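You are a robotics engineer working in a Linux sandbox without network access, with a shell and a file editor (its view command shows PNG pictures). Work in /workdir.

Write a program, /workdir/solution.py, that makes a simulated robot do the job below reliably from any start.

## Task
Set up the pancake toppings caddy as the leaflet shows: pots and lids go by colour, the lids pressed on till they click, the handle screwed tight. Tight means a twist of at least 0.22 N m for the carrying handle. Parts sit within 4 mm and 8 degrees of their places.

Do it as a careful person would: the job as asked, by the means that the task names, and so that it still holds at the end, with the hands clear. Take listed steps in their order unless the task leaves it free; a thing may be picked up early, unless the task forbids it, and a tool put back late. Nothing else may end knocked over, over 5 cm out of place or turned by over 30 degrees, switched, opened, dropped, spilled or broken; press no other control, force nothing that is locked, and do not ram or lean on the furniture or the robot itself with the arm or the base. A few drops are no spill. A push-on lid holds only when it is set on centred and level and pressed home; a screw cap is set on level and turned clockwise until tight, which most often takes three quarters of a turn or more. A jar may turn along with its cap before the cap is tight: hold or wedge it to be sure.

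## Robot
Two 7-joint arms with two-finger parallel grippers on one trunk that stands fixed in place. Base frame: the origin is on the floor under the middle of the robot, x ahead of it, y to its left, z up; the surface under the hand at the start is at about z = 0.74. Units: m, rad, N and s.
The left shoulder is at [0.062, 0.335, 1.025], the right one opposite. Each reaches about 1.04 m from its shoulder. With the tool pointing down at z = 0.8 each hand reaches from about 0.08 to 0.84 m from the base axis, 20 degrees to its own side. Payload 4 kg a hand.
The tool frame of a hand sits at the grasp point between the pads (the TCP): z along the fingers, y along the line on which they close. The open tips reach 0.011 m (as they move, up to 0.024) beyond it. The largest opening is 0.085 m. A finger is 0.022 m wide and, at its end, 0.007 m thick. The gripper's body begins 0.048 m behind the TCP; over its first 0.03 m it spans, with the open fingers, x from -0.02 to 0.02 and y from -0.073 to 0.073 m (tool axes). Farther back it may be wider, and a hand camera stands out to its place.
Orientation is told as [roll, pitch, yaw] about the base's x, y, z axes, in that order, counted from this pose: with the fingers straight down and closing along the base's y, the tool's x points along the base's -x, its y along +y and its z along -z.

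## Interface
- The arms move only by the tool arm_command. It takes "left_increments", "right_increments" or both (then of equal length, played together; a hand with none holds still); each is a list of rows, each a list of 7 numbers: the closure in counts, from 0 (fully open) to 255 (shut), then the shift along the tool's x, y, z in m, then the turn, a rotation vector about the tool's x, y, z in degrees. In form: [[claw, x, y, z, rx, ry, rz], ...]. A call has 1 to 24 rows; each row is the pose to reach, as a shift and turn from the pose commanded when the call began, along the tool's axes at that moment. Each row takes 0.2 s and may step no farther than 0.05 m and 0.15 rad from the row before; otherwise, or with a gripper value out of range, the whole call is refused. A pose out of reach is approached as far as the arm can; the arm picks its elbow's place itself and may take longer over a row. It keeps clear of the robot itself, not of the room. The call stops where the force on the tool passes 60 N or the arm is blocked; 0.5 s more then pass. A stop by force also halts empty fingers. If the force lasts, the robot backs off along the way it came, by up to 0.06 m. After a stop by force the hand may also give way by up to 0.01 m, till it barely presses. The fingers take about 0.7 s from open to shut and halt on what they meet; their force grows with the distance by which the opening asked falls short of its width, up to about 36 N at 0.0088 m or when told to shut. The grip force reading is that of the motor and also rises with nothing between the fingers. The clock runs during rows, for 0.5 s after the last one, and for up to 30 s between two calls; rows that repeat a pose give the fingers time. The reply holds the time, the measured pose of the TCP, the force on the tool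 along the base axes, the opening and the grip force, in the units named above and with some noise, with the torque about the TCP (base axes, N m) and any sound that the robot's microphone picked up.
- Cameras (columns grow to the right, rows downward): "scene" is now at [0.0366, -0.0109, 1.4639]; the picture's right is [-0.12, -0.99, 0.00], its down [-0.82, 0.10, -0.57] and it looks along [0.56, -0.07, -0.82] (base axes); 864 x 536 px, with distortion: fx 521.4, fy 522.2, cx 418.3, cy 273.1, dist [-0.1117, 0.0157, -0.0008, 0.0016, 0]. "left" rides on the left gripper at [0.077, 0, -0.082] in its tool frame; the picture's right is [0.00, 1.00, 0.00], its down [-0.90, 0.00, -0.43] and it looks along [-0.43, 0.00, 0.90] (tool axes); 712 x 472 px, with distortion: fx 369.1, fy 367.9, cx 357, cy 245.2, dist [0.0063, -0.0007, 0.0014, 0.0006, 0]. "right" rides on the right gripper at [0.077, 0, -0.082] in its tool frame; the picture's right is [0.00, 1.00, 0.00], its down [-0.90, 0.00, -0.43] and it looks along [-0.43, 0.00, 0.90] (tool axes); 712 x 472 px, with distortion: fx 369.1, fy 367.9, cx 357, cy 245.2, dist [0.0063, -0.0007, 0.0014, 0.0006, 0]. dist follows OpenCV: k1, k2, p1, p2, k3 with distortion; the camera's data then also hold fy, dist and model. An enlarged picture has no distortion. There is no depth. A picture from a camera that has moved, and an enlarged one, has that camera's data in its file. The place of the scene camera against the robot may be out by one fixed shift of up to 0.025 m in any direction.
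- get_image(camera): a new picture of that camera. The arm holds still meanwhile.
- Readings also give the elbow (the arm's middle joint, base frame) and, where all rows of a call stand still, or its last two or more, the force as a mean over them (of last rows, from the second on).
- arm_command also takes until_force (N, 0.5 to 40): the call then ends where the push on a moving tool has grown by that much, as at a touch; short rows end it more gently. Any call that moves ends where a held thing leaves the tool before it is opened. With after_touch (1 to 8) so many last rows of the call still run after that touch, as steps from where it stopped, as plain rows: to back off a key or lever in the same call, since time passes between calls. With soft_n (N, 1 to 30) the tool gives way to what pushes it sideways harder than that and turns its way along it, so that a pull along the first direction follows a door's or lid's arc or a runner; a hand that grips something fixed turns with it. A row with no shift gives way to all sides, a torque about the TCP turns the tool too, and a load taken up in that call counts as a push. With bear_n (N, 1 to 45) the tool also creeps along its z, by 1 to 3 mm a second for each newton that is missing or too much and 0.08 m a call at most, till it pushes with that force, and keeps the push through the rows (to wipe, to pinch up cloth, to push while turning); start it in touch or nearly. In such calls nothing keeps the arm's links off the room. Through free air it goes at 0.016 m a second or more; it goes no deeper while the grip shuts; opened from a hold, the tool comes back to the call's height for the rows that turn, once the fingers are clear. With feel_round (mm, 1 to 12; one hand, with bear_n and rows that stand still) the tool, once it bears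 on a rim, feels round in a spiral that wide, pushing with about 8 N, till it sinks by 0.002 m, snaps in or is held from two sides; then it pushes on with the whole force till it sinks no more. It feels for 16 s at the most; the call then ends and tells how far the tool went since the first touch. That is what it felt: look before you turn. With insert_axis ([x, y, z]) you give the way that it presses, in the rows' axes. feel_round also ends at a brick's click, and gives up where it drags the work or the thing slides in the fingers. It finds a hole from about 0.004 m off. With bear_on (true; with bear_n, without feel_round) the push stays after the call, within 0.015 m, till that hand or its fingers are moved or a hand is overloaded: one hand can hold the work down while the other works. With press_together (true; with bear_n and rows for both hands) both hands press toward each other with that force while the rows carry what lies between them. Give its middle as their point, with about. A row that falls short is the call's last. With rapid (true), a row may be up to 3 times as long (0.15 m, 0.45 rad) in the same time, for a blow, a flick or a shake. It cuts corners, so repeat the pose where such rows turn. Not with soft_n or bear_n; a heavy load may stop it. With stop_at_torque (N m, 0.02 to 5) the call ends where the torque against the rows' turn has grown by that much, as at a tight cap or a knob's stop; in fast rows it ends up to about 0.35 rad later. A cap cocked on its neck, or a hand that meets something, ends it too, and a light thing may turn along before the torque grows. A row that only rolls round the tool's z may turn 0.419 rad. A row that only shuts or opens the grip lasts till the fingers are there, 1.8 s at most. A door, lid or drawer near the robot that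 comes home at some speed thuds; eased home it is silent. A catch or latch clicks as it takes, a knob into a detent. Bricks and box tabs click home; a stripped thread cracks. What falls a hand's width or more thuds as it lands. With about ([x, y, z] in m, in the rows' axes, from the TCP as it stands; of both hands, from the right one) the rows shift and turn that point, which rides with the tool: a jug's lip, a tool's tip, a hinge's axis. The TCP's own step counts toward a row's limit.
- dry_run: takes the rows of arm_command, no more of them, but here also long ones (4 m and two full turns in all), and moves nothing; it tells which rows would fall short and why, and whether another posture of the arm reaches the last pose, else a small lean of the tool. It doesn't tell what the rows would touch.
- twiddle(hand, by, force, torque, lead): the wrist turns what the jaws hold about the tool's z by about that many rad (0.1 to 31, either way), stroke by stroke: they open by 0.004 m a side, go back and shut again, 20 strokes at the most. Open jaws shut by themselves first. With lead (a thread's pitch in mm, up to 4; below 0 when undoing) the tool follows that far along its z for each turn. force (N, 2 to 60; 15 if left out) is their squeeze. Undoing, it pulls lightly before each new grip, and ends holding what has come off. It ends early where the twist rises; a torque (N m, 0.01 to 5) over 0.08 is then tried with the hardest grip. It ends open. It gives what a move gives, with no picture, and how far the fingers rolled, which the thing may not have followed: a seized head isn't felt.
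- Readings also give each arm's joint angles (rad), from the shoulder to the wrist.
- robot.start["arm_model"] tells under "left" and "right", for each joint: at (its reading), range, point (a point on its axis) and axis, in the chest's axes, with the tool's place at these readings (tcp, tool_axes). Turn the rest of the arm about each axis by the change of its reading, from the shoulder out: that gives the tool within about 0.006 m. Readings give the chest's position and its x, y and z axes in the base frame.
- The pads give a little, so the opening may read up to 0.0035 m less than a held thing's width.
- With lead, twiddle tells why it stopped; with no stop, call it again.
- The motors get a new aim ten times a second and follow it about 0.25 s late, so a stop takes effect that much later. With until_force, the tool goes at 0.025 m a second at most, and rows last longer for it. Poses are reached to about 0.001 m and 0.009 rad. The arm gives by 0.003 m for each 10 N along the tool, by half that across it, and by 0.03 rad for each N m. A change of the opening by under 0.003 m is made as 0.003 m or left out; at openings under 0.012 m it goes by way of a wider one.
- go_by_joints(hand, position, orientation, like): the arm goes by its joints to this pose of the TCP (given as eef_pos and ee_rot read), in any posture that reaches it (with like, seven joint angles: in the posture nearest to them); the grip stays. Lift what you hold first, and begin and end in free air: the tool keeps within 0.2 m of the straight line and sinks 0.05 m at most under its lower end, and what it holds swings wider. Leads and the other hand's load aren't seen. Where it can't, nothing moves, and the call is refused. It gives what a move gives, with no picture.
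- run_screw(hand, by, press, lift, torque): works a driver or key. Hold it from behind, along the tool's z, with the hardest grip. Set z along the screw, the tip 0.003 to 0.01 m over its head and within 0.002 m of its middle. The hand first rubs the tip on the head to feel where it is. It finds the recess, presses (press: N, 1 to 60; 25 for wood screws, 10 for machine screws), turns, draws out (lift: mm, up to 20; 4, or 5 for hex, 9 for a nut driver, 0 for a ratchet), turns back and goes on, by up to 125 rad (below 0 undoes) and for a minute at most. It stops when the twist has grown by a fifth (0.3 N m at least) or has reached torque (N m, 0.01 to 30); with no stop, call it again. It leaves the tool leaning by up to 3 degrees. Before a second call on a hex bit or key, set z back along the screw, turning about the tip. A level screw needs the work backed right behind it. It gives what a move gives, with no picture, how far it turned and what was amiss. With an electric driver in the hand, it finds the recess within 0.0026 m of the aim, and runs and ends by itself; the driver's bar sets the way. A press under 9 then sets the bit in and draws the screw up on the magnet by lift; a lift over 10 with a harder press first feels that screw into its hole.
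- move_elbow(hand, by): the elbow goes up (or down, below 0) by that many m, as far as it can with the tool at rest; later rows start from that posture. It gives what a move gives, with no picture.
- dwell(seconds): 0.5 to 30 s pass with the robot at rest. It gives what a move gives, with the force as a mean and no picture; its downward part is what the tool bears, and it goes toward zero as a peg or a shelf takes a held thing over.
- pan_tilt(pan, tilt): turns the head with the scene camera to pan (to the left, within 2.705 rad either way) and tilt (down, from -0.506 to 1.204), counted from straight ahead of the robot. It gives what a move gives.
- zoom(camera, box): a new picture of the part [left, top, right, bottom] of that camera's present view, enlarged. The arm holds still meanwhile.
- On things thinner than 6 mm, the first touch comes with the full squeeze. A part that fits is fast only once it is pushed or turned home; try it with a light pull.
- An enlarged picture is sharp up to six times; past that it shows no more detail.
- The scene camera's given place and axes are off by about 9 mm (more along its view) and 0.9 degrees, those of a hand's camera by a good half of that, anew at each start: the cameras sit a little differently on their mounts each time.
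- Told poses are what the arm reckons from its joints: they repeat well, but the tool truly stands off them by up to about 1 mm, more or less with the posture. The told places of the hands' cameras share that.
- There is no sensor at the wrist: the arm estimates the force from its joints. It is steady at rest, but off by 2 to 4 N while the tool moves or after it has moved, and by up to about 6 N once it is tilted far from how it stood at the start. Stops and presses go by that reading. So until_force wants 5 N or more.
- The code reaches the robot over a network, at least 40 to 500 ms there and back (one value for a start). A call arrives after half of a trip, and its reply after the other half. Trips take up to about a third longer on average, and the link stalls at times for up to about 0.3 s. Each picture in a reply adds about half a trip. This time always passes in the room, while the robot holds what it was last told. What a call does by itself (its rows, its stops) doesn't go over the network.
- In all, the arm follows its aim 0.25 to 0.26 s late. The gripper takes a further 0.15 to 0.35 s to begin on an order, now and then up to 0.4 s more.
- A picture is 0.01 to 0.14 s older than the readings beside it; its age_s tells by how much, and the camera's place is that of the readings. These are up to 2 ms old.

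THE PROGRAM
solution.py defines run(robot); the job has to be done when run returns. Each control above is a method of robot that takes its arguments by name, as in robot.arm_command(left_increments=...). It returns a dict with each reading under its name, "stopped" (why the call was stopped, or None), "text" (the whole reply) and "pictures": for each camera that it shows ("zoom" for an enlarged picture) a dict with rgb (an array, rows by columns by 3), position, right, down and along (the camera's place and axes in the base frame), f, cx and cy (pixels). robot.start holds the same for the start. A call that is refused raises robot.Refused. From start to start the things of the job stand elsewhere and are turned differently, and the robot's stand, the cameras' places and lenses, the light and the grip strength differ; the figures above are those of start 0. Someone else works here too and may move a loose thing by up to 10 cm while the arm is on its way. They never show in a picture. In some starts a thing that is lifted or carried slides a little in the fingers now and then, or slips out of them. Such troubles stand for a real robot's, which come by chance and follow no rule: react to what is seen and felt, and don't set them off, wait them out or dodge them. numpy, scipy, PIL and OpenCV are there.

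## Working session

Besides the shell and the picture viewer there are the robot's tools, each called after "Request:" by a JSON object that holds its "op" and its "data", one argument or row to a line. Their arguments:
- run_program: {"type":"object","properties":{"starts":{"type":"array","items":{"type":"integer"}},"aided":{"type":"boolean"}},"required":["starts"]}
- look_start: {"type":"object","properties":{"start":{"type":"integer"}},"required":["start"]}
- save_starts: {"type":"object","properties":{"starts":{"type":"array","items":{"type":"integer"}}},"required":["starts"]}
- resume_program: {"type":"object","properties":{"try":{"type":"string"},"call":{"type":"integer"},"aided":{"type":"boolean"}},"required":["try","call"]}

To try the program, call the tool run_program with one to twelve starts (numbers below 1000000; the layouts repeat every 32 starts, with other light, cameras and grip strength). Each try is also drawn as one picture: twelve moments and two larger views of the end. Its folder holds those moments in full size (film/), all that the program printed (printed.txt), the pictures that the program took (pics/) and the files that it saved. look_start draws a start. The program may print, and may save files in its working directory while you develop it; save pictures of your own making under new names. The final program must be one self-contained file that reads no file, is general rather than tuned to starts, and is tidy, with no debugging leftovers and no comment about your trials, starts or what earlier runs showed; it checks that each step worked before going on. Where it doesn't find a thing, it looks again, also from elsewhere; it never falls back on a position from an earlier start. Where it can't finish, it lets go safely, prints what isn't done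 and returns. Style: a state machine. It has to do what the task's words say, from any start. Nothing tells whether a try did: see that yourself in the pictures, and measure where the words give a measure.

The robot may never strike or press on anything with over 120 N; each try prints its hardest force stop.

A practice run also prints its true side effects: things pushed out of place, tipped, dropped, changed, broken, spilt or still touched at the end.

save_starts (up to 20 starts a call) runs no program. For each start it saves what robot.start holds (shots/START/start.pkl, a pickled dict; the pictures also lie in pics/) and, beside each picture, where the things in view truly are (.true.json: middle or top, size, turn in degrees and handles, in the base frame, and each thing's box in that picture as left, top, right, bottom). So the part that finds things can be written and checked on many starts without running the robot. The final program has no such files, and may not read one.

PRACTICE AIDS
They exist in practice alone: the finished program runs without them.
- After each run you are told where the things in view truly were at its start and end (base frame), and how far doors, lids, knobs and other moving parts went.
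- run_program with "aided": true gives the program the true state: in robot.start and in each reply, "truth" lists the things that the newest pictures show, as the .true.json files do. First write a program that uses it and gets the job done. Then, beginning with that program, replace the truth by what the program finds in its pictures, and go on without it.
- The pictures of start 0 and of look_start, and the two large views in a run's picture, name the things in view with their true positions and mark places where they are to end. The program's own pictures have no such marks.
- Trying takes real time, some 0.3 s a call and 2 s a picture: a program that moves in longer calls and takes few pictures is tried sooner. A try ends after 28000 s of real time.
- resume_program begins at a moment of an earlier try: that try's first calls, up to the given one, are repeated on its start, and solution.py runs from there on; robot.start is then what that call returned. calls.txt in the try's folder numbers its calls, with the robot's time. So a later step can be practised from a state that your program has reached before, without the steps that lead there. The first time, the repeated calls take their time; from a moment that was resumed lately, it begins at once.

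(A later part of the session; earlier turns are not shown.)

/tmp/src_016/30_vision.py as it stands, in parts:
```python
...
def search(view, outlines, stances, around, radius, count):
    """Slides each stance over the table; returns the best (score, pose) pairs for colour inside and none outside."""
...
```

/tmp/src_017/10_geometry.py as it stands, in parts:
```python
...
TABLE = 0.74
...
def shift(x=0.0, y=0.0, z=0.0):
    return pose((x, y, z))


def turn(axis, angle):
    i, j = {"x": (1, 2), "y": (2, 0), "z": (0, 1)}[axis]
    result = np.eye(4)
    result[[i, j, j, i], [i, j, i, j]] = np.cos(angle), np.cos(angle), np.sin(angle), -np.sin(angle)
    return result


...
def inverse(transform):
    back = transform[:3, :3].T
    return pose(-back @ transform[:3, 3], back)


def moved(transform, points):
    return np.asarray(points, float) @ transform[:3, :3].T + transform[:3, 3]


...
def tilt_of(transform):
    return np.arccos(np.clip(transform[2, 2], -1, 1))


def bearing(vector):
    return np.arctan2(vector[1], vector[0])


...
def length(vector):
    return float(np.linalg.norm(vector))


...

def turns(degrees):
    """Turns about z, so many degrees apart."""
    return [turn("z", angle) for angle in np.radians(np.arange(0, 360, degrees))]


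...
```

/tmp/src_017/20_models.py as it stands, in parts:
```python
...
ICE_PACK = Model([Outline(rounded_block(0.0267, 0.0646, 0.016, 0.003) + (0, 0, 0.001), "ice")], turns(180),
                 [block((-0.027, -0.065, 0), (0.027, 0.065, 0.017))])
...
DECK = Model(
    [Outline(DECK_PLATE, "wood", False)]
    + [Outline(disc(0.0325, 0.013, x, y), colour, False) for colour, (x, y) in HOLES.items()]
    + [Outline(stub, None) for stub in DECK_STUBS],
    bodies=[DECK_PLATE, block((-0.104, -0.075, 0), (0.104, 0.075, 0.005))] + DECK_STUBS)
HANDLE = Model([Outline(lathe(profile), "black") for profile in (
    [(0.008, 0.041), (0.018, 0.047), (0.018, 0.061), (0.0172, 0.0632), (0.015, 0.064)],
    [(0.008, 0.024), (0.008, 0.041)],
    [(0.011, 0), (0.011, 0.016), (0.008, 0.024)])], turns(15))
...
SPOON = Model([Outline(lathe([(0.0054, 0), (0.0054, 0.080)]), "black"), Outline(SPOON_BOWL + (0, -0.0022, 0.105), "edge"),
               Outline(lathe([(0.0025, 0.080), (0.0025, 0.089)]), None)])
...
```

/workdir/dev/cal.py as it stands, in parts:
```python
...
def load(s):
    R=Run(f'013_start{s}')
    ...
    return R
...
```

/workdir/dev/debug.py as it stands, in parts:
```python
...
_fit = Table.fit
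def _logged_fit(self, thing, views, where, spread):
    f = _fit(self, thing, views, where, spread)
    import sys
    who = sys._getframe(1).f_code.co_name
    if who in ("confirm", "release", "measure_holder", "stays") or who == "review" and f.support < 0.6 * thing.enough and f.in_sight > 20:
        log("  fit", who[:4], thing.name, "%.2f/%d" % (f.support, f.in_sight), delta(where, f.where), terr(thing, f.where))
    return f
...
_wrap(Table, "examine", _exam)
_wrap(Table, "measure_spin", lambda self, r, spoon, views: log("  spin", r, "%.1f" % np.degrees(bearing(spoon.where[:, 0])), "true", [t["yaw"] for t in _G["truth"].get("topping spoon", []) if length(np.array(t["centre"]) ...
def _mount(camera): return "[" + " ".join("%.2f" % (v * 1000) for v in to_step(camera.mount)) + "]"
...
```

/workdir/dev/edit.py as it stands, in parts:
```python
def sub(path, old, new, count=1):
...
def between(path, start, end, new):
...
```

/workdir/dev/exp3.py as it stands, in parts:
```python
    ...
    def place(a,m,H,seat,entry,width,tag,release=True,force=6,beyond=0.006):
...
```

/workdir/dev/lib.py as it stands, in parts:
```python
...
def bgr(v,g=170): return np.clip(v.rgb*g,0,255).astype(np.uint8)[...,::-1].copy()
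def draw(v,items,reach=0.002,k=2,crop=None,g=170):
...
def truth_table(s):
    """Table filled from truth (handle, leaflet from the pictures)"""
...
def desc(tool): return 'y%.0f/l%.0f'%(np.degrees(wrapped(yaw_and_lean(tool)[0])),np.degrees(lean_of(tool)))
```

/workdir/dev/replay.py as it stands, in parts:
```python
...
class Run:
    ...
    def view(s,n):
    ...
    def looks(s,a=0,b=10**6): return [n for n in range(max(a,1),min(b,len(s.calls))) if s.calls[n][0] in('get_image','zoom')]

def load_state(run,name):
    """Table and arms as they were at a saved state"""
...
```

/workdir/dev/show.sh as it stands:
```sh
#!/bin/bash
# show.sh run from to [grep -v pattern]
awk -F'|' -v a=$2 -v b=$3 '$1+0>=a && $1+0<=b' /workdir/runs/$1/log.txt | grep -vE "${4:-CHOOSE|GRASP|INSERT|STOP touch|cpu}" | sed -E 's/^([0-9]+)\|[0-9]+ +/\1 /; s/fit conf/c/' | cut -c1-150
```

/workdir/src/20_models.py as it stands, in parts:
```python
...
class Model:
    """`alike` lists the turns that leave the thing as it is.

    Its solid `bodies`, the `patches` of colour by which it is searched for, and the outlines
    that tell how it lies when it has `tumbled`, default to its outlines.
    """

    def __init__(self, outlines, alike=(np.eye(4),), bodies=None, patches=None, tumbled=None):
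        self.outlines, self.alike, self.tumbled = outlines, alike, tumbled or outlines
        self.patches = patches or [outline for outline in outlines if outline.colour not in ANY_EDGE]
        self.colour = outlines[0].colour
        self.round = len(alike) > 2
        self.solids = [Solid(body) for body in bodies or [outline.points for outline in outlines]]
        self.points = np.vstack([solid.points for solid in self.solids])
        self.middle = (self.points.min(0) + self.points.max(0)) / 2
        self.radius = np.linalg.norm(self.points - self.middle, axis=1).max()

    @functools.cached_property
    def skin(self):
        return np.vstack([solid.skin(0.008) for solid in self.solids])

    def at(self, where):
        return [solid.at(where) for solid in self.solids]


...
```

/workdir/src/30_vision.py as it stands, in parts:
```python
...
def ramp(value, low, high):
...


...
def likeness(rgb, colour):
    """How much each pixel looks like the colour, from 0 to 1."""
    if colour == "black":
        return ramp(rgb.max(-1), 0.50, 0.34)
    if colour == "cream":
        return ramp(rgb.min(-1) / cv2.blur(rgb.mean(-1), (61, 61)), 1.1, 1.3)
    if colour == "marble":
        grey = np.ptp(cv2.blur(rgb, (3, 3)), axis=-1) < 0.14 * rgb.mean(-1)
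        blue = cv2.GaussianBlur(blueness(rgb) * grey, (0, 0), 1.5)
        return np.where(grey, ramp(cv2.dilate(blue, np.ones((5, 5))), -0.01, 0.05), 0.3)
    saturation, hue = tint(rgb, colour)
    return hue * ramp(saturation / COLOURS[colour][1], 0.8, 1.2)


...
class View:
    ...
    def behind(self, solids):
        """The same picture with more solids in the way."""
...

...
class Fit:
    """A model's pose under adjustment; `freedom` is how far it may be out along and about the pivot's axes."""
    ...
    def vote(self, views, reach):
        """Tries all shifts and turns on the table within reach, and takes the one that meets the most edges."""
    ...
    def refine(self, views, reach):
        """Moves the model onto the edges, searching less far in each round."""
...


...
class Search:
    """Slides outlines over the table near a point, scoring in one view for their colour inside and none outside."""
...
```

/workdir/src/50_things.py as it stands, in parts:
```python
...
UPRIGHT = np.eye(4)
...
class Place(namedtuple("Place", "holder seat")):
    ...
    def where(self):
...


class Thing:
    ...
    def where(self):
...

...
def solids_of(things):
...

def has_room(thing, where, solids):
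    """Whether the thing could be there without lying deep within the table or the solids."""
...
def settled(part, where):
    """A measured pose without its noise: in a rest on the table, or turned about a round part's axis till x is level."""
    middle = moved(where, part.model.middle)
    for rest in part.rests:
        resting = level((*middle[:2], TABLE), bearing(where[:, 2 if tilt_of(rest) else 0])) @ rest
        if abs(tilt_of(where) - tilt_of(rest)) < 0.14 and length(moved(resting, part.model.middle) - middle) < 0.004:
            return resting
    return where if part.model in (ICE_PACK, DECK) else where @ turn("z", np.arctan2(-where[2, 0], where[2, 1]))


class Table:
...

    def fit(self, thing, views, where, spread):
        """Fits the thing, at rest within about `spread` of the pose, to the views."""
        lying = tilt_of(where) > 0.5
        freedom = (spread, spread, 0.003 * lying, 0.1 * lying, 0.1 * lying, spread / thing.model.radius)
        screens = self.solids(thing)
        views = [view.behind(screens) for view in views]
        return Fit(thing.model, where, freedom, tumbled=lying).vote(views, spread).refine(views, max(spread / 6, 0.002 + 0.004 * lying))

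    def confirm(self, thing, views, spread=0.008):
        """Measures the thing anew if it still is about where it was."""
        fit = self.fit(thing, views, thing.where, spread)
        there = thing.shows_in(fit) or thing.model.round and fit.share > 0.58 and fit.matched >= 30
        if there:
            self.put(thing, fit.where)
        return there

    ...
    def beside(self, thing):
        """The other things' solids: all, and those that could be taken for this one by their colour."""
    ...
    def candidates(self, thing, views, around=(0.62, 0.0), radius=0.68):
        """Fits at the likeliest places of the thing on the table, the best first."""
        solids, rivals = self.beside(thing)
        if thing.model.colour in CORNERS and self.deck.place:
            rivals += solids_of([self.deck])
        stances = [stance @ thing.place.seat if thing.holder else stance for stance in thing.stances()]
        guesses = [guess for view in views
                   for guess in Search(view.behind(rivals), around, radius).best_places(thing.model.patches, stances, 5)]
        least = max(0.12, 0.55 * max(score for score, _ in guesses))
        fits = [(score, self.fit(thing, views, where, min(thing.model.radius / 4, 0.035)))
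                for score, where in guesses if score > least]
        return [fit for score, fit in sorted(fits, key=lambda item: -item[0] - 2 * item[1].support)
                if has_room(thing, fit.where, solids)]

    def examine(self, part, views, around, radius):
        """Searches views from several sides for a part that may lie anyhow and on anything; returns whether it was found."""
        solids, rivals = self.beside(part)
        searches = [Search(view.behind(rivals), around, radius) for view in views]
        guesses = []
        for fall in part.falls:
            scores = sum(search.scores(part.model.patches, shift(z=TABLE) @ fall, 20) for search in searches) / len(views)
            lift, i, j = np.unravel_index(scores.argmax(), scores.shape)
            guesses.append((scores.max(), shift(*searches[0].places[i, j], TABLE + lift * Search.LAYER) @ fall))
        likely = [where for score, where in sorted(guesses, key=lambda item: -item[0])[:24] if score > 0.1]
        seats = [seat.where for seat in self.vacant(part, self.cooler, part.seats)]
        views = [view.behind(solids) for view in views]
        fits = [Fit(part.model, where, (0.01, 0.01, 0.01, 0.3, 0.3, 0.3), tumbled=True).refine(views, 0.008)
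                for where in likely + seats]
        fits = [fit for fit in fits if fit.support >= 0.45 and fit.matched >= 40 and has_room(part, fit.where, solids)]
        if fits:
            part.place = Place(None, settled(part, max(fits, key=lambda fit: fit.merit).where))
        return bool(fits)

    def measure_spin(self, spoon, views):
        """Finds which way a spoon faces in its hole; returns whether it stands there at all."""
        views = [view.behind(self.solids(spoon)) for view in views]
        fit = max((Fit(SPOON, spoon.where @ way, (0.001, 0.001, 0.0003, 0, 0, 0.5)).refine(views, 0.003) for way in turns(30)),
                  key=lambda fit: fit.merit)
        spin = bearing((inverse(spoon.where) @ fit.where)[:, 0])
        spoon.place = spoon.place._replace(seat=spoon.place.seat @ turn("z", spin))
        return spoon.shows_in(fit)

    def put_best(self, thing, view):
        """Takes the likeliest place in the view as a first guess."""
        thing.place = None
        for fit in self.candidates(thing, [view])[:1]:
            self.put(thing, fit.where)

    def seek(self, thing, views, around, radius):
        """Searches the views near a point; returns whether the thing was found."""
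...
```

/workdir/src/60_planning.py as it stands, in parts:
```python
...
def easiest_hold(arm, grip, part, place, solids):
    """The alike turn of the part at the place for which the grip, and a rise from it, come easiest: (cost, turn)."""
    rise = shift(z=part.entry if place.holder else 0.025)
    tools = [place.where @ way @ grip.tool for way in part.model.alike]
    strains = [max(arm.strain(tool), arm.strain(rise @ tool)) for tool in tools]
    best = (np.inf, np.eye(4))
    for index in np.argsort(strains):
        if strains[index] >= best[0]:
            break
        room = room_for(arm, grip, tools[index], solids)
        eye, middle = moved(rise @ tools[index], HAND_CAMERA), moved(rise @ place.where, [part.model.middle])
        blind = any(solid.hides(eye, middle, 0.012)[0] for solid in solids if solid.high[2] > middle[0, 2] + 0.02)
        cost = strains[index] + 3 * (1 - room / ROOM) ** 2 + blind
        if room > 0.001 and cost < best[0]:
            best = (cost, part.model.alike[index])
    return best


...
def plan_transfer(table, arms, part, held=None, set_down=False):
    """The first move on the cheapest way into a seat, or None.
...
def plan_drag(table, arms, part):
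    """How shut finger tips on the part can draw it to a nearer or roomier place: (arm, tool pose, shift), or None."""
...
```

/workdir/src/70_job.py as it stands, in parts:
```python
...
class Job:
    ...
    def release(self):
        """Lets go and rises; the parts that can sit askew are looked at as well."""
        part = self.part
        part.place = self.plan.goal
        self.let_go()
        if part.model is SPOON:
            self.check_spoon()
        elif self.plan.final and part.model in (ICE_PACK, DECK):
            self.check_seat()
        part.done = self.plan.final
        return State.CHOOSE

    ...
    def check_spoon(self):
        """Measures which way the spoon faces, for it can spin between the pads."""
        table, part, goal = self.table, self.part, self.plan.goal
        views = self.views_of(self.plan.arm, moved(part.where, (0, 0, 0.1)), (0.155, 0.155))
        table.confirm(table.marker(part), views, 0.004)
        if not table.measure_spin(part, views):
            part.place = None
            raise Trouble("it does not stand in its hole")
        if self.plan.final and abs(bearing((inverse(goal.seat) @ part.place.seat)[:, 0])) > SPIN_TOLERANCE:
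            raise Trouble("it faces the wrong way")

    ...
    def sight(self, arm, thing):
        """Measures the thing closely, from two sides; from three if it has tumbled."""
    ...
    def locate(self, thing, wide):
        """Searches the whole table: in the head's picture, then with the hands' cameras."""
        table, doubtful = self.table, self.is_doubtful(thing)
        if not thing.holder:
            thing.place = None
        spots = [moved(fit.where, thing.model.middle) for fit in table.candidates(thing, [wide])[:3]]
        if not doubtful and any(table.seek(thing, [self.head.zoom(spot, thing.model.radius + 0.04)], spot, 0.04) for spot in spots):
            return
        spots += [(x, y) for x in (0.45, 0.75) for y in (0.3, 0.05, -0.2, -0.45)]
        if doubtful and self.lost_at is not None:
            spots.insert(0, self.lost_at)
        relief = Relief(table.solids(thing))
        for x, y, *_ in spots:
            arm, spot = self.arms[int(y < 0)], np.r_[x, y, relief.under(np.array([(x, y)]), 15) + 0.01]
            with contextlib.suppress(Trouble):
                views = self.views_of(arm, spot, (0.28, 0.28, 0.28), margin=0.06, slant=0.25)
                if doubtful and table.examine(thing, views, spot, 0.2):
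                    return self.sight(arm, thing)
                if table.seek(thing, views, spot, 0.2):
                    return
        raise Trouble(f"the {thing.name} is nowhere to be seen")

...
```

```bash
cd /workdir && cat > /tmp/e.py <<'EOF'
exec(open('/workdir/dev/edit.py').read())
between('50_things.py','    def measure_spin(','    def put_best', '''    def measure_spin(self, spoon, views, most):
        """Finds which way a spoon faces in its hole, up to `most` degrees off; returns whether it stands there at all."""
        views = [view.behind(self.solids(spoon)) for view in views]
        fit = max((Fit(SPOON, spoon.where @ turn("z", spin), (0.002, 0.002, 0.0003, 0.02, 0.02, 0.3)).refine(views, 0.003)
                   for spin in np.radians(np.arange(-most, most + 1, 30))), key=lambda fit: fit.merit)
        spin = bearing((inverse(spoon.where) @ fit.where)[:, 0])
        spoon.place = spoon.place._replace(seat=spoon.place.seat @ turn("z", spin))
        return fit.support > 0.55

''')
sub('70_job.py','table.measure_spin(part, views):','table.measure_spin(part, views, 60 if self.plan.final else 180):')
sub('70_job.py','''        if part.model is SPOON:
            self.check_spoon()''','''        if part.model is SPOON and part.holder:
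            self.check_spoon()''')
between('50_things.py','    def fit(self, thing','    def confirm', '''    def fit(self, thing, views, where, spread, tilting=False):
        """Fits the thing to the views, shifted by up to about `spread` from the pose and turned; `tilting` also tilts it."""
        freedom = (spread, spread, 0.003 * tilting, 0.1 * tilting, 0.1 * tilting, spread / thing.model.radius)
        screens = self.solids(thing)
        views = [view.behind(screens) for view in views]
        fit = Fit(thing.model, where, freedom, tumbled=tilt_of(where) > 0.5)
        return fit.vote(views, spread).refine(views, max(spread / 6, 0.002 + 0.004 * tilting))

''')
sub('50_things.py','min(thing.model.radius / 4, 0.035)))\n','min(thing.model.radius / 4, 0.035), tilt_of(where) > 0.5))\n')
sub('70_job.py','''                if doubtful and table.examine(thing, views, spot, 0.2):
                    return self.sight(arm, thing)
                if table.seek(thing, views, spot, 0.2):
                    return
''','''                if doubtful and table.examine(thing, views, spot, 0.2) or table.seek(thing, views, spot, 0.2):
                    return self.sight(arm, thing)
''')
EOF
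python3 /tmp/e.py; sed -i 's/def _logged_fit(self, thing, views, where, spread):/def _logged_fit(self, thing, views, where, spread, *a):/; s/f = _fit(self, thing, views, where, spread)/f = _fit(self, thing, views, where, spread, *a)/; s/lambda self, r, spoon, views: log("  spin"/lambda self, r, spoon, views, most: log("  spin"/' dev/debug.py
cat > dev/t50.py <<'EOF'
exec(open('/workdir/dev/replay.py').read())
R=Run('018_start9'); t,arms,part=load_state('018_start9','484_recover'); part.place=None
for n,around,rad in ((495,(0.6365,0.1193),0.2),(502,(0.6434,0.1463),0.06),(514,(0.6988,0.1557),0.2)):
    views=[R.view(k) for k in R.looks(n-12,n+1)[-3:]]
    solids,rivals=t.beside(part)
    searches = [Search(view.behind(rivals), np.array(around), rad) for view in views]
    guesses = []
    for fall in part.falls:
        scores = sum(search.scores(part.model.patches, shift(z=TABLE) @ fall, 20) for search in searches) / len(views)
        lift, i, j = np.unravel_index(scores.argmax(), scores.shape)
        guesses.append((scores.max(), shift(*searches[0].places[i, j], TABLE + lift * Search.LAYER) @ fall))
    guesses.sort(key=lambda g:-g[0]); vs=[v.behind(solids) for v in views]; print(n)
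    for s,w in guesses[:8]:
        f=Fit(SPOON,w,(0.01,0.01,0.01,0.3,0.3,0.3),tumbled=True).refine(vs,0.008)
        g=max((Fit(SPOON,f.where@way,(0.01,0.01,0.01,0.3,0.3,0.3),tumbled=True).refine(vs,0.008) for way in turns(45)),key=lambda f:f.merit)
        d=lambda w:'%s t%.0f'%(np.round((moved(w,SPOON.middle)-(0.643,0.142,0.802))*1000),np.degrees(tilt_of(w)))
        print('  %.2f'%s,d(w),'->',d(f.where),'%.2f %.0f'%(f.support,f.merit),'->',d(g.where),'%.2f %.0f'%(g.support,g.merit),has_room(part,g.where,solids))
EOF
python3 dev/t50.py
```

```text
495
  0.49 [ 2. -8.  6.] t30 -> [  1. -10.   6.] t35 0.19 -28 -> [  2. -12.   8.] t36 0.24 -21 True
  0.46 [-61. -53.   8.] t160 -> [-59. -54.  11.] t161 0.37 -9 -> [-58. -55.  11.] t161 0.36 -9 False
  0.46 [ -46. -101.    9.] t130 -> [-46. -96.  12.] t130 0.16 -34 -> [-45. -95.  11.] t132 0.18 -31 True
  0.46 [-16. -38.  -3.] t20 -> [-16. -37.  -3.] t18 0.38 -7 -> [-16. -38.  -4.] t19 0.37 -6 True
  0.45 [ 2. -2. -4.] t160 -> [ 3. -2.  1.] t157 0.30 -30 -> [ 5. -1.  1.] t156 0.29 -29 True
  0.45 [-46. -56.  48.] t50 -> [-47. -56.  47.] t45 0.21 -48 -> [-47. -58.  42.] t42 0.30 -35 True
  0.44 [-13. -29.  -3.] t20 -> [-15. -26.  -1.] t15 0.23 -19 -> [-13. -24.  -7.] t13 0.32 -12 True
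  0.43 [-46. -98.   2.] t160 -> [-47. -94.  -0.] t165 0.13 -20 -> [-46. -91.  -0.] t166 0.11 -22 False
502
  0.68 [-39.  10. -49.] t100 -> [-40.   8. -53.] t99 0.31 -31 -> [-40.   8. -52.] t96 0.34 -28 True
  0.66 [-33.   7. -51.] t90 -> [-35.   7. -55.] t99 0.30 -32 -> [-34.   8. -62.] t94 0.37 -30 False
  0.65 [-51.  13. -46.] t80 -> [-49.  13. -47.] t84 0.35 -43 -> [-50.  10. -51.] t86 0.40 -26 True
  0.63 [-51.  10. -57.] t90 -> [-46.   9. -52.] t93 0.40 -29 -> [-45.   9. -52.] t95 0.28 -24 True
  0.62 [-60.  13. -49.] t100 -> [-60.  10. -53.] t94 0.38 -22 -> [-61.   9. -55.] t98 0.41 -18 False
  0.60 [-33.   7. -46.] t80 -> [-32.   7. -49.] t91 0.22 -62 -> [-41.   9. -52.] t93 0.34 -26 True
  0.60 [-60.  13. -51.] t90 -> [-60.  10. -53.] t95 0.38 -22 -> [-61.   9. -55.] t98 0.41 -18 False
  0.58 [-60.  10. -51.] t90 -> [-61.   9. -55.] t98 0.41 -19 -> [-61.   9. -55.] t98 0.42 -18 False
514
  0.61 [-34.  11. -49.] t100 -> [-38.   9. -55.] t100 0.29 -40 -> [-43.   5. -60.] t89 0.33 -27 True
  0.59 [-49.  14. -46.] t80 -> [-49.   8. -57.] t78 0.27 -41 -> [-54.  13. -57.] t84 0.38 -25 False
  0.59 [-46.  11. -51.] t90 -> [-48.  10. -54.] t101 0.31 -36 -> [-54.   6. -60.] t90 0.46 -7 False
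  0.57 [-79.  17. -49.] t100 -> [-76.  19. -47.] t87 0.21 -47 -> [-67.  18. -47.] t92 0.37 -29 True
  0.56 [-49. -70.  21.] t60 -> [-50. -76.  18.] t60 0.29 -15 -> [-50. -83.  11.] t57 0.41 -6 False
  0.56 [ -58. -100.    7.] t120 -> [ -62. -108.    0.] t120 0.19 -18 -> [ -63. -114.   -6.] t120 0.32 -8 False
  0.56 [-28. -67.  -9.] t130 -> [-27. -57. -10.] t138 0.26 -10 -> [-23. -47. -12.] t147 0.24 -13 False
  0.56 [-82.  20. -45.] t90 -> [-83.  17. -50.] t74 0.20 -55 -> [-73.  19. -46.] t75 0.27 -49 True
```

```bash
cd /workdir && cat > dev/t50.py <<'EOF'
exec(open('/workdir/dev/replay.py').read())
R=Run('018_start9'); t,arms,part=load_state('018_start9','484_recover'); part.place=None
_l=likeness
def likeness(rgb,c): return ramp(rgb.max(-1),float(sys.argv[1]),float(sys.argv[2])) if c=='black' else _l(rgb,c)
for n,around,rad in ((495,(0.6365,0.1193),0.2),(502,(0.6434,0.1463),0.06),(514,(0.6988,0.1557),0.2)):
    views=[R.view(k) for k in R.looks(n-12,n+1)[-3:]]
    solids,rivals=t.beside(part)
    searches = [Search(view.behind(rivals), np.array(around), rad) for view in views]
    if n==502: cv2.imwrite('/tmp/a.png',np.vstack([np.hstack([cv2.resize(s.colour_map('black')*255,(534,354)) for s in searches])]))
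    guesses = []
    for fall in part.falls:
        scores = sum(search.scores(part.model.patches, shift(z=TABLE) @ fall, 20) for search in searches) / len(views)
        lift, i, j = np.unravel_index(scores.argmax(), scores.shape)
        guesses.append((scores.max(), shift(*searches[0].places[i, j], TABLE + lift * Search.LAYER) @ fall))
    guesses.sort(key=lambda g:-g[0]); vs=[v.behind(solids) for v in views]; print(n)
    for k,(s,w) in enumerate(guesses[:150]):
        if k>1 and not(length(moved(w,SPOON.middle)-(0.643,0.142,0.802))<0.015): continue
        f=Fit(SPOON,w,(0.01,0.01,0.01,0.3,0.3,0.3),tumbled=True).refine(vs,0.008)
        g=max((Fit(SPOON,f.where@way,(0.01,0.01,0.01,0.3,0.3,0.3),tumbled=True).refine(vs,0.008) for way in turns(45)),key=lambda f:f.merit)
        d=lambda w:'%s t%.0f'%(np.round((moved(w,SPOON.middle)-(0.643,0.142,0.802))*1000),np.degrees(tilt_of(w)))
        print('  %d %.2f'%(k,s),d(w),'->',d(f.where),'%.2f %.0f'%(f.support,f.merit),'->',d(g.where),'%.2f %.0f'%(g.support,g.merit),has_room(part,g.where,solids))
EOF
python3 dev/t50.py 0.5 0.15
```

```text
495
  0 0.42 [-1. -2. -0.] t30 -> [-1. -1.  1.] t29 0.37 -10 -> [-0. -1.  1.] t29 0.73 35 True
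  1 0.40 [ 2. -8.  6.] t30 -> [  1. -10.   6.] t35 0.19 -28 -> [  2. -12.   8.] t36 0.24 -21 True
  2 0.39 [-1.  1. -3.] t20 -> [-0.  3. -6.] t22 0.41 -1 -> [-0. -1.  1.] t28 0.71 33 True
  3 0.39 [ 2. -5. -0.] t30 -> [ 2. -3.  2.] t31 0.38 -15 -> [-0. -1.  1.] t29 0.72 33 True
  4 0.39 [-1. -5. -0.] t30 -> [-3. -2.  3.] t31 0.24 -35 -> [-1. -2.  3.] t29 0.47 1 True
  6 0.37 [-1.  1. -4.] t160 -> [ 2.  1. -6.] t158 0.31 -26 -> [ 2.  1. -5.] t157 0.31 -26 True
  15 0.35 [ 2.  1. -8.] t150 -> [ 2.  1. -7.] t151 0.22 -35 -> [  1.   1. -10.] t152 0.26 -29 True
  18 0.35 [  2.   4. -14.] t140 -> [  1.   7. -12.] t140 0.22 -47 -> [  1.   7. -14.] t143 0.26 -35 True
  33 0.33 [-1.  1. -8.] t150 -> [ 0.  1. -1.] t152 0.23 -38 -> [ 2.  1. -5.] t154 0.27 -30 True
  37 0.33 [-1. -8. -6.] t40 -> [-1. -9. -3.] t38 0.40 -11 -> [-1. -7. -1.] t35 0.40 -5 True
  40 0.33 [-1.  1. -9.] t130 -> [  1.   3. -14.] t132 0.25 -44 -> [  1.   3. -14.] t132 0.24 -43 True
  47 0.32 [-1.  4. -8.] t150 -> [  1.   5. -11.] t151 0.36 -17 -> [  1.   6. -11.] t151 0.39 -14 True
  48 0.32 [  2.   1. -14.] t140 -> [  1.   1. -14.] t143 0.29 -31 -> [  1.   1. -14.] t143 0.29 -30 True
  54 0.32 [-1.  1. -6.] t30 -> [ 2.  2. -6.] t32 0.33 -27 -> [ 3.  2. -7.] t30 0.48 1 True
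  58 0.31 [ 2.  1. -8.] t150 -> [  2.   4. -10.] t149 0.31 -26 -> [ 1.  4. -9.] t150 0.35 -19 True
  64 0.31 [-1.  1. -4.] t160 -> [-0.  1. -6.] t159 0.30 -26 -> [-0.  2. -5.] t156 0.36 -15 True
  70 0.31 [-1. -5.  2.] t160 -> [ 1. -3. -3.] t160 0.18 -32 -> [-1. -4. -7.] t164 0.26 -24 True
  81 0.30 [-7. -8.  9.] t130 -> [-5. -7. 14.] t119 0.25 -48 -> [-4. -7. 14.] t118 0.31 -37 True
  82 0.30 [ -1.   1. -11.] t120 -> [  0.   3. -12.] t123 0.23 -47 -> [  1.   7. -17.] t127 0.26 -43 True
  83 0.30 [ 2.  1. -3.] t20 -> [-1.  3. -2.] t21 0.35 -11 -> [-0.  1. -2.] t29 0.55 15 True
  89 0.30 [ -4. -14.  -0.] t30 -> [ -2. -16.  -1.] t30 0.25 -21 -> [ -1. -16.  -8.] t27 0.38 -9 True
  91 0.30 [ 2. -5.  8.] t160 -> [-1. -6.  1.] t161 0.22 -32 -> [-0. -9.  1.] t163 0.25 -23 True
  92 0.30 [ 2. -2. -1.] t170 -> [ 2. -5. -0.] t170 0.18 -27 -> [ 2. -7. -1.] t171 0.22 -24 True
  102 0.29 [ 2. -2. 12.] t40 -> [3. 1. 9.] t34 0.22 -28 -> [ 3.  1. 13.] t30 0.23 -22 True
  106 0.29 [-1. -2. -9.] t110 -> [ -0.   2. -11.] t123 0.23 -49 -> [ -0.   2. -13.] t132 0.26 -43 True
  125 0.29 [ 2. -8. -3.] t90 -> [ 3. -5.  0.] t101 0.24 -41 -> [ 4. -9.  1.] t98 0.28 -33 True
  128 0.29 [ 2. -8. -4.] t160 -> [ 3. -4. -4.] t165 0.13 -29 -> [ 1. -4. -4.] t166 0.17 -25 True
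  133 0.29 [ -4.   7. -12.] t50 -> [-6.  4. -8.] t49 0.15 -53 -> [-5.  4. -7.] t55 0.27 -38 True
  146 0.28 [ 2. -5.  5.] t10 -> [ 2. -4. 14.] t13 0.23 -25 -> [-0. -8. 14.] t12 0.21 -21 True
  149 0.28 [-1. -2. -1.] t170 -> [-1. -2. -2.] t173 0.26 -23 -> [-1. -5. -1.] t175 0.25 -21 True
502
  0 0.53 [-33.   7. -49.] t100 -> [-36.   6. -55.] t100 0.35 -32 -> [-39.   7. -55.] t100 0.38 -30 False
  1 0.51 [-27.   4. -51.] t90 -> [-28.   7. -52.] t89 0.31 -36 -> [-33.   8. -52.] t89 0.40 -25 True
  22 0.40 [ 0. -2. -0.] t30 -> [-1. -1. -0.] t32 0.47 -26 -> [ 0. -0. -0.] t31 0.73 28 True
  37 0.37 [ 0. -5. -6.] t40 -> [-2. -5. -3.] t38 0.41 -42 -> [ 0. -1.  0.] t31 0.70 29 True
  40 0.36 [0. 1. 3.] t20 -> [-1.  2.  1.] t26 0.41 -33 -> [ 0. -0. -0.] t31 0.72 29 True
  55 0.35 [ 0. -5. -4.] t160 -> [ 0. -4.  3.] t161 0.19 -54 -> [-1. -6.  2.] t159 0.25 -39 True
  62 0.34 [ 0. -2. -1.] t170 -> [ 2. -1. -8.] t168 0.34 -44 -> [  3.  -1. -10.] t168 0.36 -39 False
  63 0.34 [ 3. -2. -0.] t30 -> [ 2. -3. -2.] t33 0.40 -37 -> [ 0. -1.  0.] t31 0.71 25 True
  65 0.34 [ 0. -5. -1.] t10 -> [ 2. -4.  1.] t15 0.43 -30 -> [ 1. -3.  1.] t19 0.42 -36 True
  67 0.34 [ 0. -2. -4.] t160 -> [-1. -0.  3.] t165 0.21 -68 -> [ 0. -3.  6.] t165 0.30 -53 True
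  70 0.34 [ 0. -2. -1.] t10 -> [-1. -2. -3.] t14 0.40 -35 -> [-0. -1.  0.] t23 0.54 -12 True
  72 0.34 [ 0. 10. -3.] t90 -> [ 2. 10. -3.] t93 0.18 -99 -> [ 3.  7. -4.] t95 0.22 -84 False
  73 0.33 [ 0. -2.  5.] t10 -> [1. 1. 8.] t8 0.31 -45 -> [1. 1. 6.] t9 0.37 -41 True
  78 0.33 [ 0. -2. -4.] t160 -> [ 4. -2. 11.] t163 0.20 -61 -> [ 2. -2.  5.] t163 0.22 -54 True
  81 0.33 [  0.   4. -14.] t140 -> [  1.   4. -11.] t137 0.30 -66 -> [  2.   5. -13.] t135 0.33 -63 True
  84 0.33 [-3.  1.  5.] t10 -> [-3.  5.  7.] t12 0.30 -54 -> [-2.  2.  4.] t12 0.37 -44 True
  93 0.32 [ 0. -2. -1.] t180 -> [ -1.  -2. -11.] t177 0.19 -63 -> [ -2.  -2. -10.] t172 0.27 -45 False
  96 0.32 [ 0. -2. -1.] t170 -> [ 0.  0. -0.] t170 0.29 -54 -> [ -1.   1. -10.] t170 0.32 -51 False
  101 0.32 [0. 1. 5.] t0 -> [-1.  3.  5.] t4 0.26 -66 -> [-1. -0.  0.] t9 0.32 -48 True
  112 0.31 [ 3. 10. -7.] t100 -> [ 2. 13. -9.] t106 0.23 -82 -> [  1.  11. -11.] t101 0.25 -71 False
  114 0.31 [ 0. -5. -6.] t50 -> [ 2. -9. -8.] t48 0.32 -61 -> [ 3. -9. -1.] t39 0.42 -36 True
  115 0.31 [ 0.  1. -5.] t120 -> [ 2. -5.  2.] t103 0.17 -80 -> [ 1. -3.  0.] t103 0.21 -72 True
  116 0.31 [ 0. -2. -4.] t80 -> [ 0.  1. -4.] t84 0.17 -84 -> [ 1. -0. -5.] t93 0.24 -70 False
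  119 0.31 [ 3.  1. -3.] t90 -> [ 1. -1. -3.] t99 0.24 -69 -> [ -0.   1. -10.] t97 0.30 -48 False
  121 0.31 [ 0. -2. -8.] t150 -> [ 2. -3. -6.] t147 0.28 -73 -> [ 3. -5. -6.] t141 0.37 -48 True
  127 0.30 [-3. -2. -2.] t150 -> [-1. -2.  5.] t151 0.19 -72 -> [-2. -3.  2.] t154 0.19 -62 True
  132 0.30 [ 0.  1. -1.] t170 -> [ 1.  4. -0.] t166 0.28 -65 -> [ 0.  0. -0.] t153 0.42 -39 True
  142 0.30 [ 3. -8. -2.] t150 -> [ 6. -7. -5.] t151 0.14 -64 -> [ 6. -8. -6.] t150 0.13 -63 True
  143 0.30 [ 3. -2. -2.] t150 -> [ 1. -0.  6.] t146 0.21 -78 -> [-3. -1.  8.] t146 0.21 -73 True
  144 0.30 [  0. -11.   6.] t70 -> [ -1. -10.   6.] t75 0.23 -62 -> [ -3. -14.   3.] t70 0.33 -35 False
  146 0.30 [ 0. -5.  2.] t80 -> [ 2. -6. -2.] t75 0.24 -60 -> [  0. -10.  -3.] t75 0.27 -46 False
  148 0.30 [-3. -5. -6.] t50 -> [ -4. -10.  -6.] t44 0.40 -41 -> [ -5. -11.  -7.] t45 0.51 -17 True
514
  0 0.49 [-82. -61. -21.] t130 -> [-82. -63. -22.] t130 0.19 -10 -> [-81. -64. -21.] t129 0.22 -10 False
  1 0.48 [-34.  11. -49.] t100 -> [-38.   9. -55.] t100 0.29 -40 -> [-43.   5. -60.] t89 0.33 -27 True
  29 0.39 [-1. -1. -0.] t30 -> [ 0. -0. -0.] t30 0.56 11 -> [ 0. -1. -0.] t31 0.68 26 True
  30 0.39 [ 2.  5. -1.] t0 -> [ 1.  2. -7.] t3 0.36 -22 -> [  0.   0. -11.] t3 0.40 -12 False
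  34 0.38 [ -1. -10.  -6.] t40 -> [ 0. -9. -5.] t42 0.33 -36 -> [ 0. -3. -1.] t35 0.54 4 True
  39 0.38 [2. 5. 3.] t20 -> [ 1.  1. -1.] t27 0.51 -0 -> [ 1. -1.  1.] t30 0.69 32 True
  47 0.36 [-1.  5. 11.] t10 -> [-4.  3. 13.] t12 0.38 -26 -> [-4.  2. 14.] t12 0.41 -20 True
  54 0.36 [  2. -13.  -6.] t50 -> [  3. -11.  -7.] t46 0.33 -39 -> [ 4. -9. -7.] t44 0.41 -18 True
  66 0.34 [ 2. -7. -4.] t80 -> [  1. -14.  -2.] t88 0.25 -39 -> [  0. -16.   2.] t96 0.30 -28 False
  76 0.34 [ 2. -1. -9.] t90 -> [  2.   1. -12.] t86 0.24 -36 -> [  3.  -7. -13.] t90 0.34 -21 False
  81 0.34 [ 5. -4. -0.] t30 -> [ 2. -4. -3.] t35 0.43 -16 -> [ 0. -1.  1.] t30 0.65 32 True
  83 0.34 [-1.  8. -1.] t10 -> [-0.  8. -3.] t4 0.26 -44 -> [ 0.  6. -9.] t2 0.42 -16 False
  92 0.33 [-1. -1.  5.] t10 -> [-1.  0.  5.] t15 0.40 -25 -> [-0. -1.  3.] t28 0.54 11 True
  97 0.33 [ 2.  5. -4.] t160 -> [  1.   7. -10.] t165 0.24 -49 -> [  0.   7. -11.] t167 0.37 -25 False
  98 0.33 [  5. -10.   0.] t40 -> [  5. -10.  -5.] t40 0.37 -33 -> [ 5. -9. -6.] t43 0.42 -16 True
  103 0.32 [-1.  8. -1.] t170 -> [-1.  8. -7.] t168 0.36 -28 -> [-1.  7. -8.] t169 0.34 -29 True
  104 0.32 [-4.  8.  9.] t20 -> [-4.  7.  8.] t21 0.42 -23 -> [-1.  3.  3.] t26 0.50 -5 True
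  108 0.32 [-1.  5. -1.] t170 -> [-0.  5. -5.] t171 0.21 -45 -> [-1.  8. -7.] t169 0.35 -29 True
  112 0.32 [  2.   2. -13.] t100 -> [  2.   1. -16.] t107 0.23 -39 -> [  1.   4. -12.] t118 0.37 -26 True
  116 0.32 [ 2. -1.  5.] t10 -> [ 2. -1.  7.] t11 0.24 -39 -> [ 0. -0.  2.] t26 0.54 -1 True
  118 0.31 [ 5.  8. -8.] t150 -> [ 3.  6. -6.] t153 0.28 -50 -> [ 2.  5. -7.] t155 0.27 -47 True
  120 0.31 [  2.   5. -14.] t140 -> [  1.   8. -13.] t141 0.36 -31 -> [ 1.  5. -9.] t145 0.44 -16 True
  132 0.31 [  5.   5. -13.] t100 -> [  0.   4. -17.] t101 0.28 -32 -> [  1.   9. -15.] t100 0.29 -30 False
  133 0.31 [ 2.  5. -1.] t10 -> [  1.   2. -12.] t3 0.32 -30 -> [  1.   2. -11.] t2 0.41 -15 False
  137 0.31 [ 2.  5. -4.] t160 -> [-0.  7. -7.] t167 0.37 -30 -> [-1.  8. -9.] t168 0.35 -28 True
  139 0.31 [  2. -10.  -7.] t100 -> [  7. -18. -10.] t79 0.28 -32 -> [  8. -18. -11.] t72 0.32 -25 True
  143 0.31 [ 2.  2. -4.] t160 -> [ 2. -2. -7.] t163 0.18 -39 -> [ 2. -4. -4.] t161 0.41 -11 True[ WARN:0@31.846] global loadsave.cpp:1063 imwrite_ Unsupported depth image for selected encoder is fallbacked to CV_8U.
```

View /tmp/a.png

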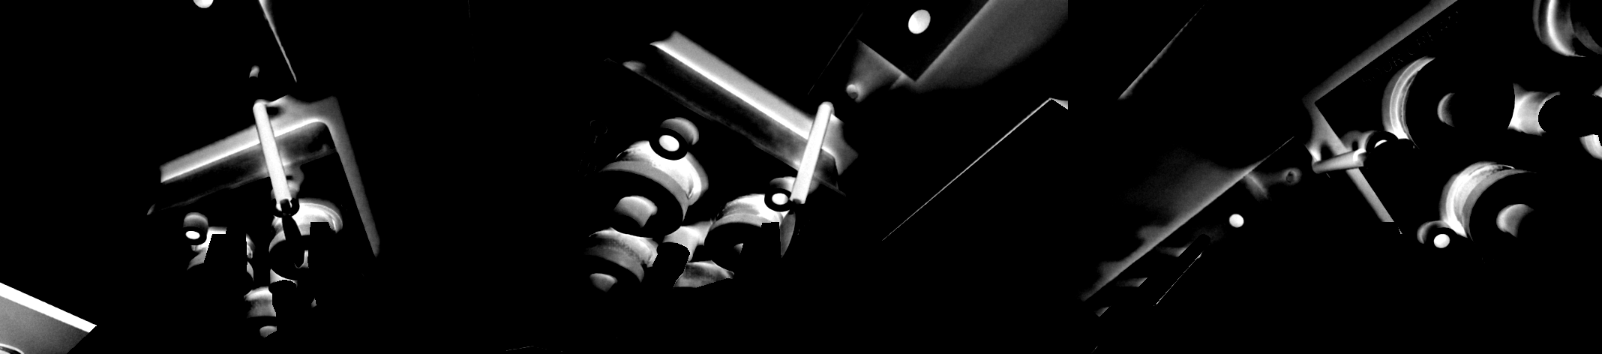

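```bash
cd /workdir && cat > /tmp/e.py <<'EOF'
exec(open('/workdir/dev/edit.py').read())
sub('30_vision.py','return ramp(rgb.max(-1), 0.50, 0.34)','return ramp(rgb.max(-1), 0.52, 0.15)')
sub('50_things.py','''        likely = [where for score, where in sorted(guesses, key=lambda item: -item[0])[:24] if score > 0.1]
''','''        likely = [where for score, where in sorted(guesses, key=lambda item: -item[0])[:60] if score > 0.1]
        spins = turns(45)[:4] if part.model is SPOON else [UPRIGHT]
''')
sub('50_things.py','''        fits = [Fit(part.model, where, (0.01, 0.01, 0.01, 0.3, 0.3, 0.3), tumbled=True).refine(views, 0.008)
                for where in likely + seats]
''','''        fits = [Fit(part.model, where @ spin, (0.01, 0.01, 0.01, 0.3, 0.3, 0.3), tumbled=True).refine(views, 0.008)
                for where in likely + seats for spin in spins]
''')
sub('50_things.py','''    return where if part.model in (ICE_PACK, DECK) else where @ turn("z", np.arctan2(-where[2, 0], where[2, 1]))
''','''    return where @ turn("z", np.arctan2(-where[2, 0], where[2, 1])) if part.model.round else where
''')
sub('60_planning.py','''    tools = [place.where @ way @ grip.tool for way in part.model.alike]
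''','''    ways = turns(15) if part.model is SPOON and not place.holder else part.model.alike
    tools = [place.where @ way @ grip.tool for way in ways]
''')
sub('60_planning.py','best = (cost, part.model.alike[index])','best = (cost, ways[index])')
sub('70_job.py','60 if self.plan.final else 180','180 if self.troubles[part] else 60')
sub('10_geometry.py','''def turns(degrees):''','''@functools.cache
def turns(degrees):''')
EOF
python3 /tmp/e.py; cat > dev/t50.py <<'EOF'
exec(open('/workdir/dev/replay.py').read())
import time
R=Run('018_start9'); t,arms,part=load_state('018_start9','484_recover')
for n,around,rad in ((495,(0.6365,0.1193),0.2),(502,(0.6434,0.1463),0.06),(514,(0.6988,0.1557),0.2),(522,(0.3025,-0.51),0.2),(535,(0.45,0.3),0.2)):
    part.place=None; t0=time.time()
    r=t.examine(part,[R.view(k) for k in R.looks(n-12,n+1)[-3:]],np.array(around),rad)
    print(n,r,r and (np.round((part.middle-(0.643,0.142,0.802))*1000),np.degrees(tilt_of(part.where)).round()),'%.0fs'%(time.time()-t0))
    if r:
        t0=time.time(); p=plan_transfer(t,arms,part); print('   ',p and (p.arm.name,desc(part.where@p.way@p.grip.tool),p.final,round(p.cost,1)),'%.0fs'%(time.time()-t0))
EOF
python3 dev/t50.py
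cat > dev/t51.py <<'EOF'
exec(open('/workdir/dev/lib.py').read())
H=pickle.load(open('/workdir/dev/handles.pkl','rb'))
for s in range(16):
    t,v,z,T=truth_table(s); h=t.parts[3]; true=h.middle; h.place=None
    c=t.candidates(h,[v]); print(s,*['%.2f@%.0f'%(f.support,1000*length(moved(f.where,HANDLE.middle)-true)) for f in c[:4]],end=' | ')
EOF
python3 dev/t51.py
```

```text
495 True (array([-0., -0., -1.]), np.float64(29.0)) 25s
    ('left', 'y-95/l17', True, np.float64(4.5)) 1s
502 True (array([0., 0., 1.]), np.float64(28.0)) 20s
    ('left', 'y86/l16', True, np.float64(4.1)) 1s
514 True (array([ 0., -1.,  0.]), np.float64(31.0)) 23s
    ('left', 'y-99/l19', True, np.float64(4.4)) 1s
522 True (array([-135., -661.,  -57.]), np.float64(90.0)) 23s
    ('right', 'y179/l31', False, np.float64(13.7)) 6s
535 True (array([ 3., -3., -0.]), np.float64(33.0)) 22s
    ('left', 'y92/l2', False, np.float64(8.2)) 7s
0 1.00@1 0.23@959 0.12@35 0.11@991 | 1 0.96@1 0.34@39 0.23@224 0.24@463 | 2 0.98@2 0.34@40 0.29@37 0.28@33 | 3 0.94@5 0.30@41 | 4 0.86@1 0.56@500 0.35@27 0.29@35 | 5 0.62@5 0.43@456 0.21@36 0.11@836 | 6 1.00@1 0.33@33 0.31@29 0.24@369 | 7 0.71@9 0.53@32 0.47@233 0.42@32 | 8 1.00@1 0.50@41 0.26@419 | 9 0.57@41 0.18@23 0.08@433 | 10 0.96@1 0.33@32 0.17@33 | 11 1.00@1 0.30@33 0.25@34 | 12 1.00@1 0.28@31 0.23@31 | 13 0.96@1 0.44@24 0.31@33 0.13@36 | 14 0.86@25 0.42@256 0.38@11 0.10@780 | 15 0.89@1 0.33@26 | 
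```

```bash
cd /workdir && cat > dev/t51.py <<'EOF'
exec(open('/workdir/dev/replay.py').read())
_l=likeness; ims=[]
for lo,hi in ((0.5,0.34),(0.52,0.15),(0.52,0.22)):
    def likeness(rgb,c): return ramp(rgb.max(-1),lo,hi) if c=='black' else _l(rgb,c)
    for s in (5,7,9,14):
        t,v,z,T=truth_table(s); h=t.parts[3]; true=h.middle; h.place=None
        c=t.candidates(h,[v]); print(s,*['%.2f@%.0f'%(f.support,1000*length(moved(f.where,HANDLE.middle)-true)) for f in c[:3]],end=' | ')
        if hi==0.15 and s>8: ims.append(cv2.resize(draw(v,[(c[0].outlines,c[0].frame)],k=5,crop=25),(400,354)))
    print()
R=Run('018_start9'); ims.append(cv2.resize(bgr(R.view(R.looks(510,523)[-2])),(534,354)))
cv2.imwrite('/tmp/a.png',np.hstack(ims))
EOF
python3 dev/t51.py
```

```text
5 0.92@11 0.38@42 0.20@184 | 7 0.71@9 0.47@233 0.50@32 | 9 0.67@49 0.42@50 0.29@173 | 14 1.00@1 0.24@253 0.27@209 | 
5 0.62@5 0.43@456 0.21@36 | 7 0.71@9 0.53@32 0.47@233 | 9 0.57@41 0.18@23 0.08@433 | 14 0.86@25 0.42@256 0.38@11 | 
5 0.62@5 0.21@38 0.11@836 | 7 0.71@9 0.53@32 0.47@233 | 9 0.57@41 0.29@173 0.18@23 | 14 1.00@1 0.42@256 0.28@38 | 
```

View /tmp/a.png

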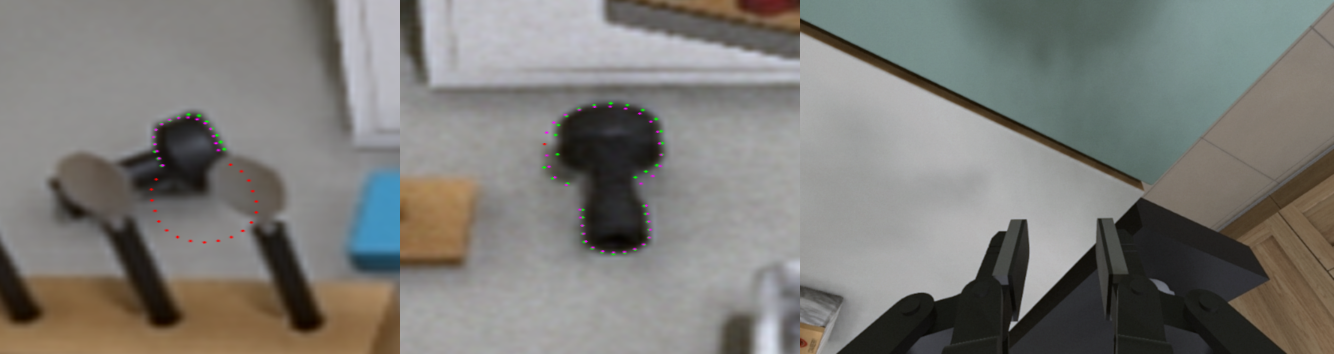

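```bash
cd /workdir && sed -i 's/ramp(rgb.max(-1), 0.52, 0.15)/ramp(rgb.max(-1), 0.52, 0.22)/' src/30_vision.py; ls runs/018_start14 | grep state | sort -t_ -k2 -n | tail -8 | tr '\n' ' '; dev/show.sh 018_start14 760 9999 "STOP touch|cpu|c leaf|c spoon r|INSERT|c deck|SURVEY|RECOVER|GRASP|lean|hold|cand" | head -20; cat > dev/t52.py <<'EOF'
exec(open('/workdir/dev/replay.py').read())
t,arms,part=load_state(sys.argv[1],sys.argv[2]); part=[p for p in t.parts if not p.done and p.place and not p.holder][0]
im=np.full((700,1200,3),255,np.uint8)
def px(p): return np.int32(np.c_[600-np.array(p)[:,1]*1000,1000-np.array(p)[:,0]*1000])
for so in t.solids(part): cv2.polylines(im,[cv2.convexHull(px(so.points))],True,(160,160,160))
for so in solids_of([part]): cv2.polylines(im,[cv2.convexHull(px(so.points))],True,(0,0,255))
cv2.imwrite('/tmp/a.png',im[:500,100:800])
p=plan_transfer(t,arms,part); print(part.middle,p and (p.arm.name,desc(part.where@p.way@p.grip.tool),p.cost))
d=plan_drag(t,arms,part); print(d and (d[0].name,desc(d[1]),d[2]))
EOF
python3 dev/t52.py 018_start14 $(ls runs/018_start14 | grep choose | sort -t_ -k2 -n | tail -1 | sed 's/state_//;s/.pkl//')
```

```text
state_812_choose.pkl state_835_choose.pkl state_857_choose.pkl state_880_choose.pkl state_881_recover.pkl state_897_choose.pkl state_898_recover.pkl state_915_choose.pkl 760 exam spoon 0.2 (752.9 210.7) True (829.5 277.5 745.4) C(0.5 0.5 0.4) tilt 90/90 z5
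767 exam spoon 0.06 (829.5 277.5) True (829.4 277.5 745.4) C(0.4 0.5 0.4) tilt 90/90 z5
767 CHOOSE spoon 
768 DRAG spoon 
770 c spoon 0.71/94 (0.6 -1.2 3.2)3.8d C(-0.1 -0.7 1.9) tilt 92/90 z5
776 c leaflet 0.86/187 (-0.3 -0.1 0.0)0.1d 
776 c spoon rack 0.99/139 (0.1 0.1 -0.0)0.0d 
776 c deck 0.87/140 (0.0 0.0 0.0)0.0d T(0.6 -0.4 -0.5)-0.1d
783 exam spoon 0.2 (753.3 340.7) True (829.6 277.8 745.4) C(0.6 -0.2 0.4) tilt 90/90 z5
790 exam spoon 0.06 (829.6 277.8) True (829.4 277.3 745.4) C(0.4 -0.7 0.4) tilt 90/90 z5
790 CHOOSE spoon 
791 DRAG spoon 
793 c spoon 0.71/93 (0.9 -1.2 3.0)4.3d C(-0.1 -1.8 2.1) tilt 91/90 z5
798 c leaflet 0.90/187 (-0.0 -0.1 0.0)0.0d 
798 c spoon rack 0.99/139 (0.1 0.1 -0.0)0.0d 
798 c deck 0.87/141 (-0.0 -0.2 -0.0)0.2d T(0.6 -0.6 -0.5)0.0d
805 exam spoon 0.2 (752.3 339.4) True (829.9 278.1 745.4) C(0.9 0.1 0.4) tilt 90/90 z5
812 exam spoon 0.06 (829.9 278.1) True (829.8 277.5 745.4) C(0.8 -0.5 0.4) tilt 90/90 z5
812 CHOOSE spoon 
813 DRAG spoon 
[0.83   0.2778 0.7454] None
('left', 'y-180/l15', array([-0.0766, -0.0643,  0.    ]))
```

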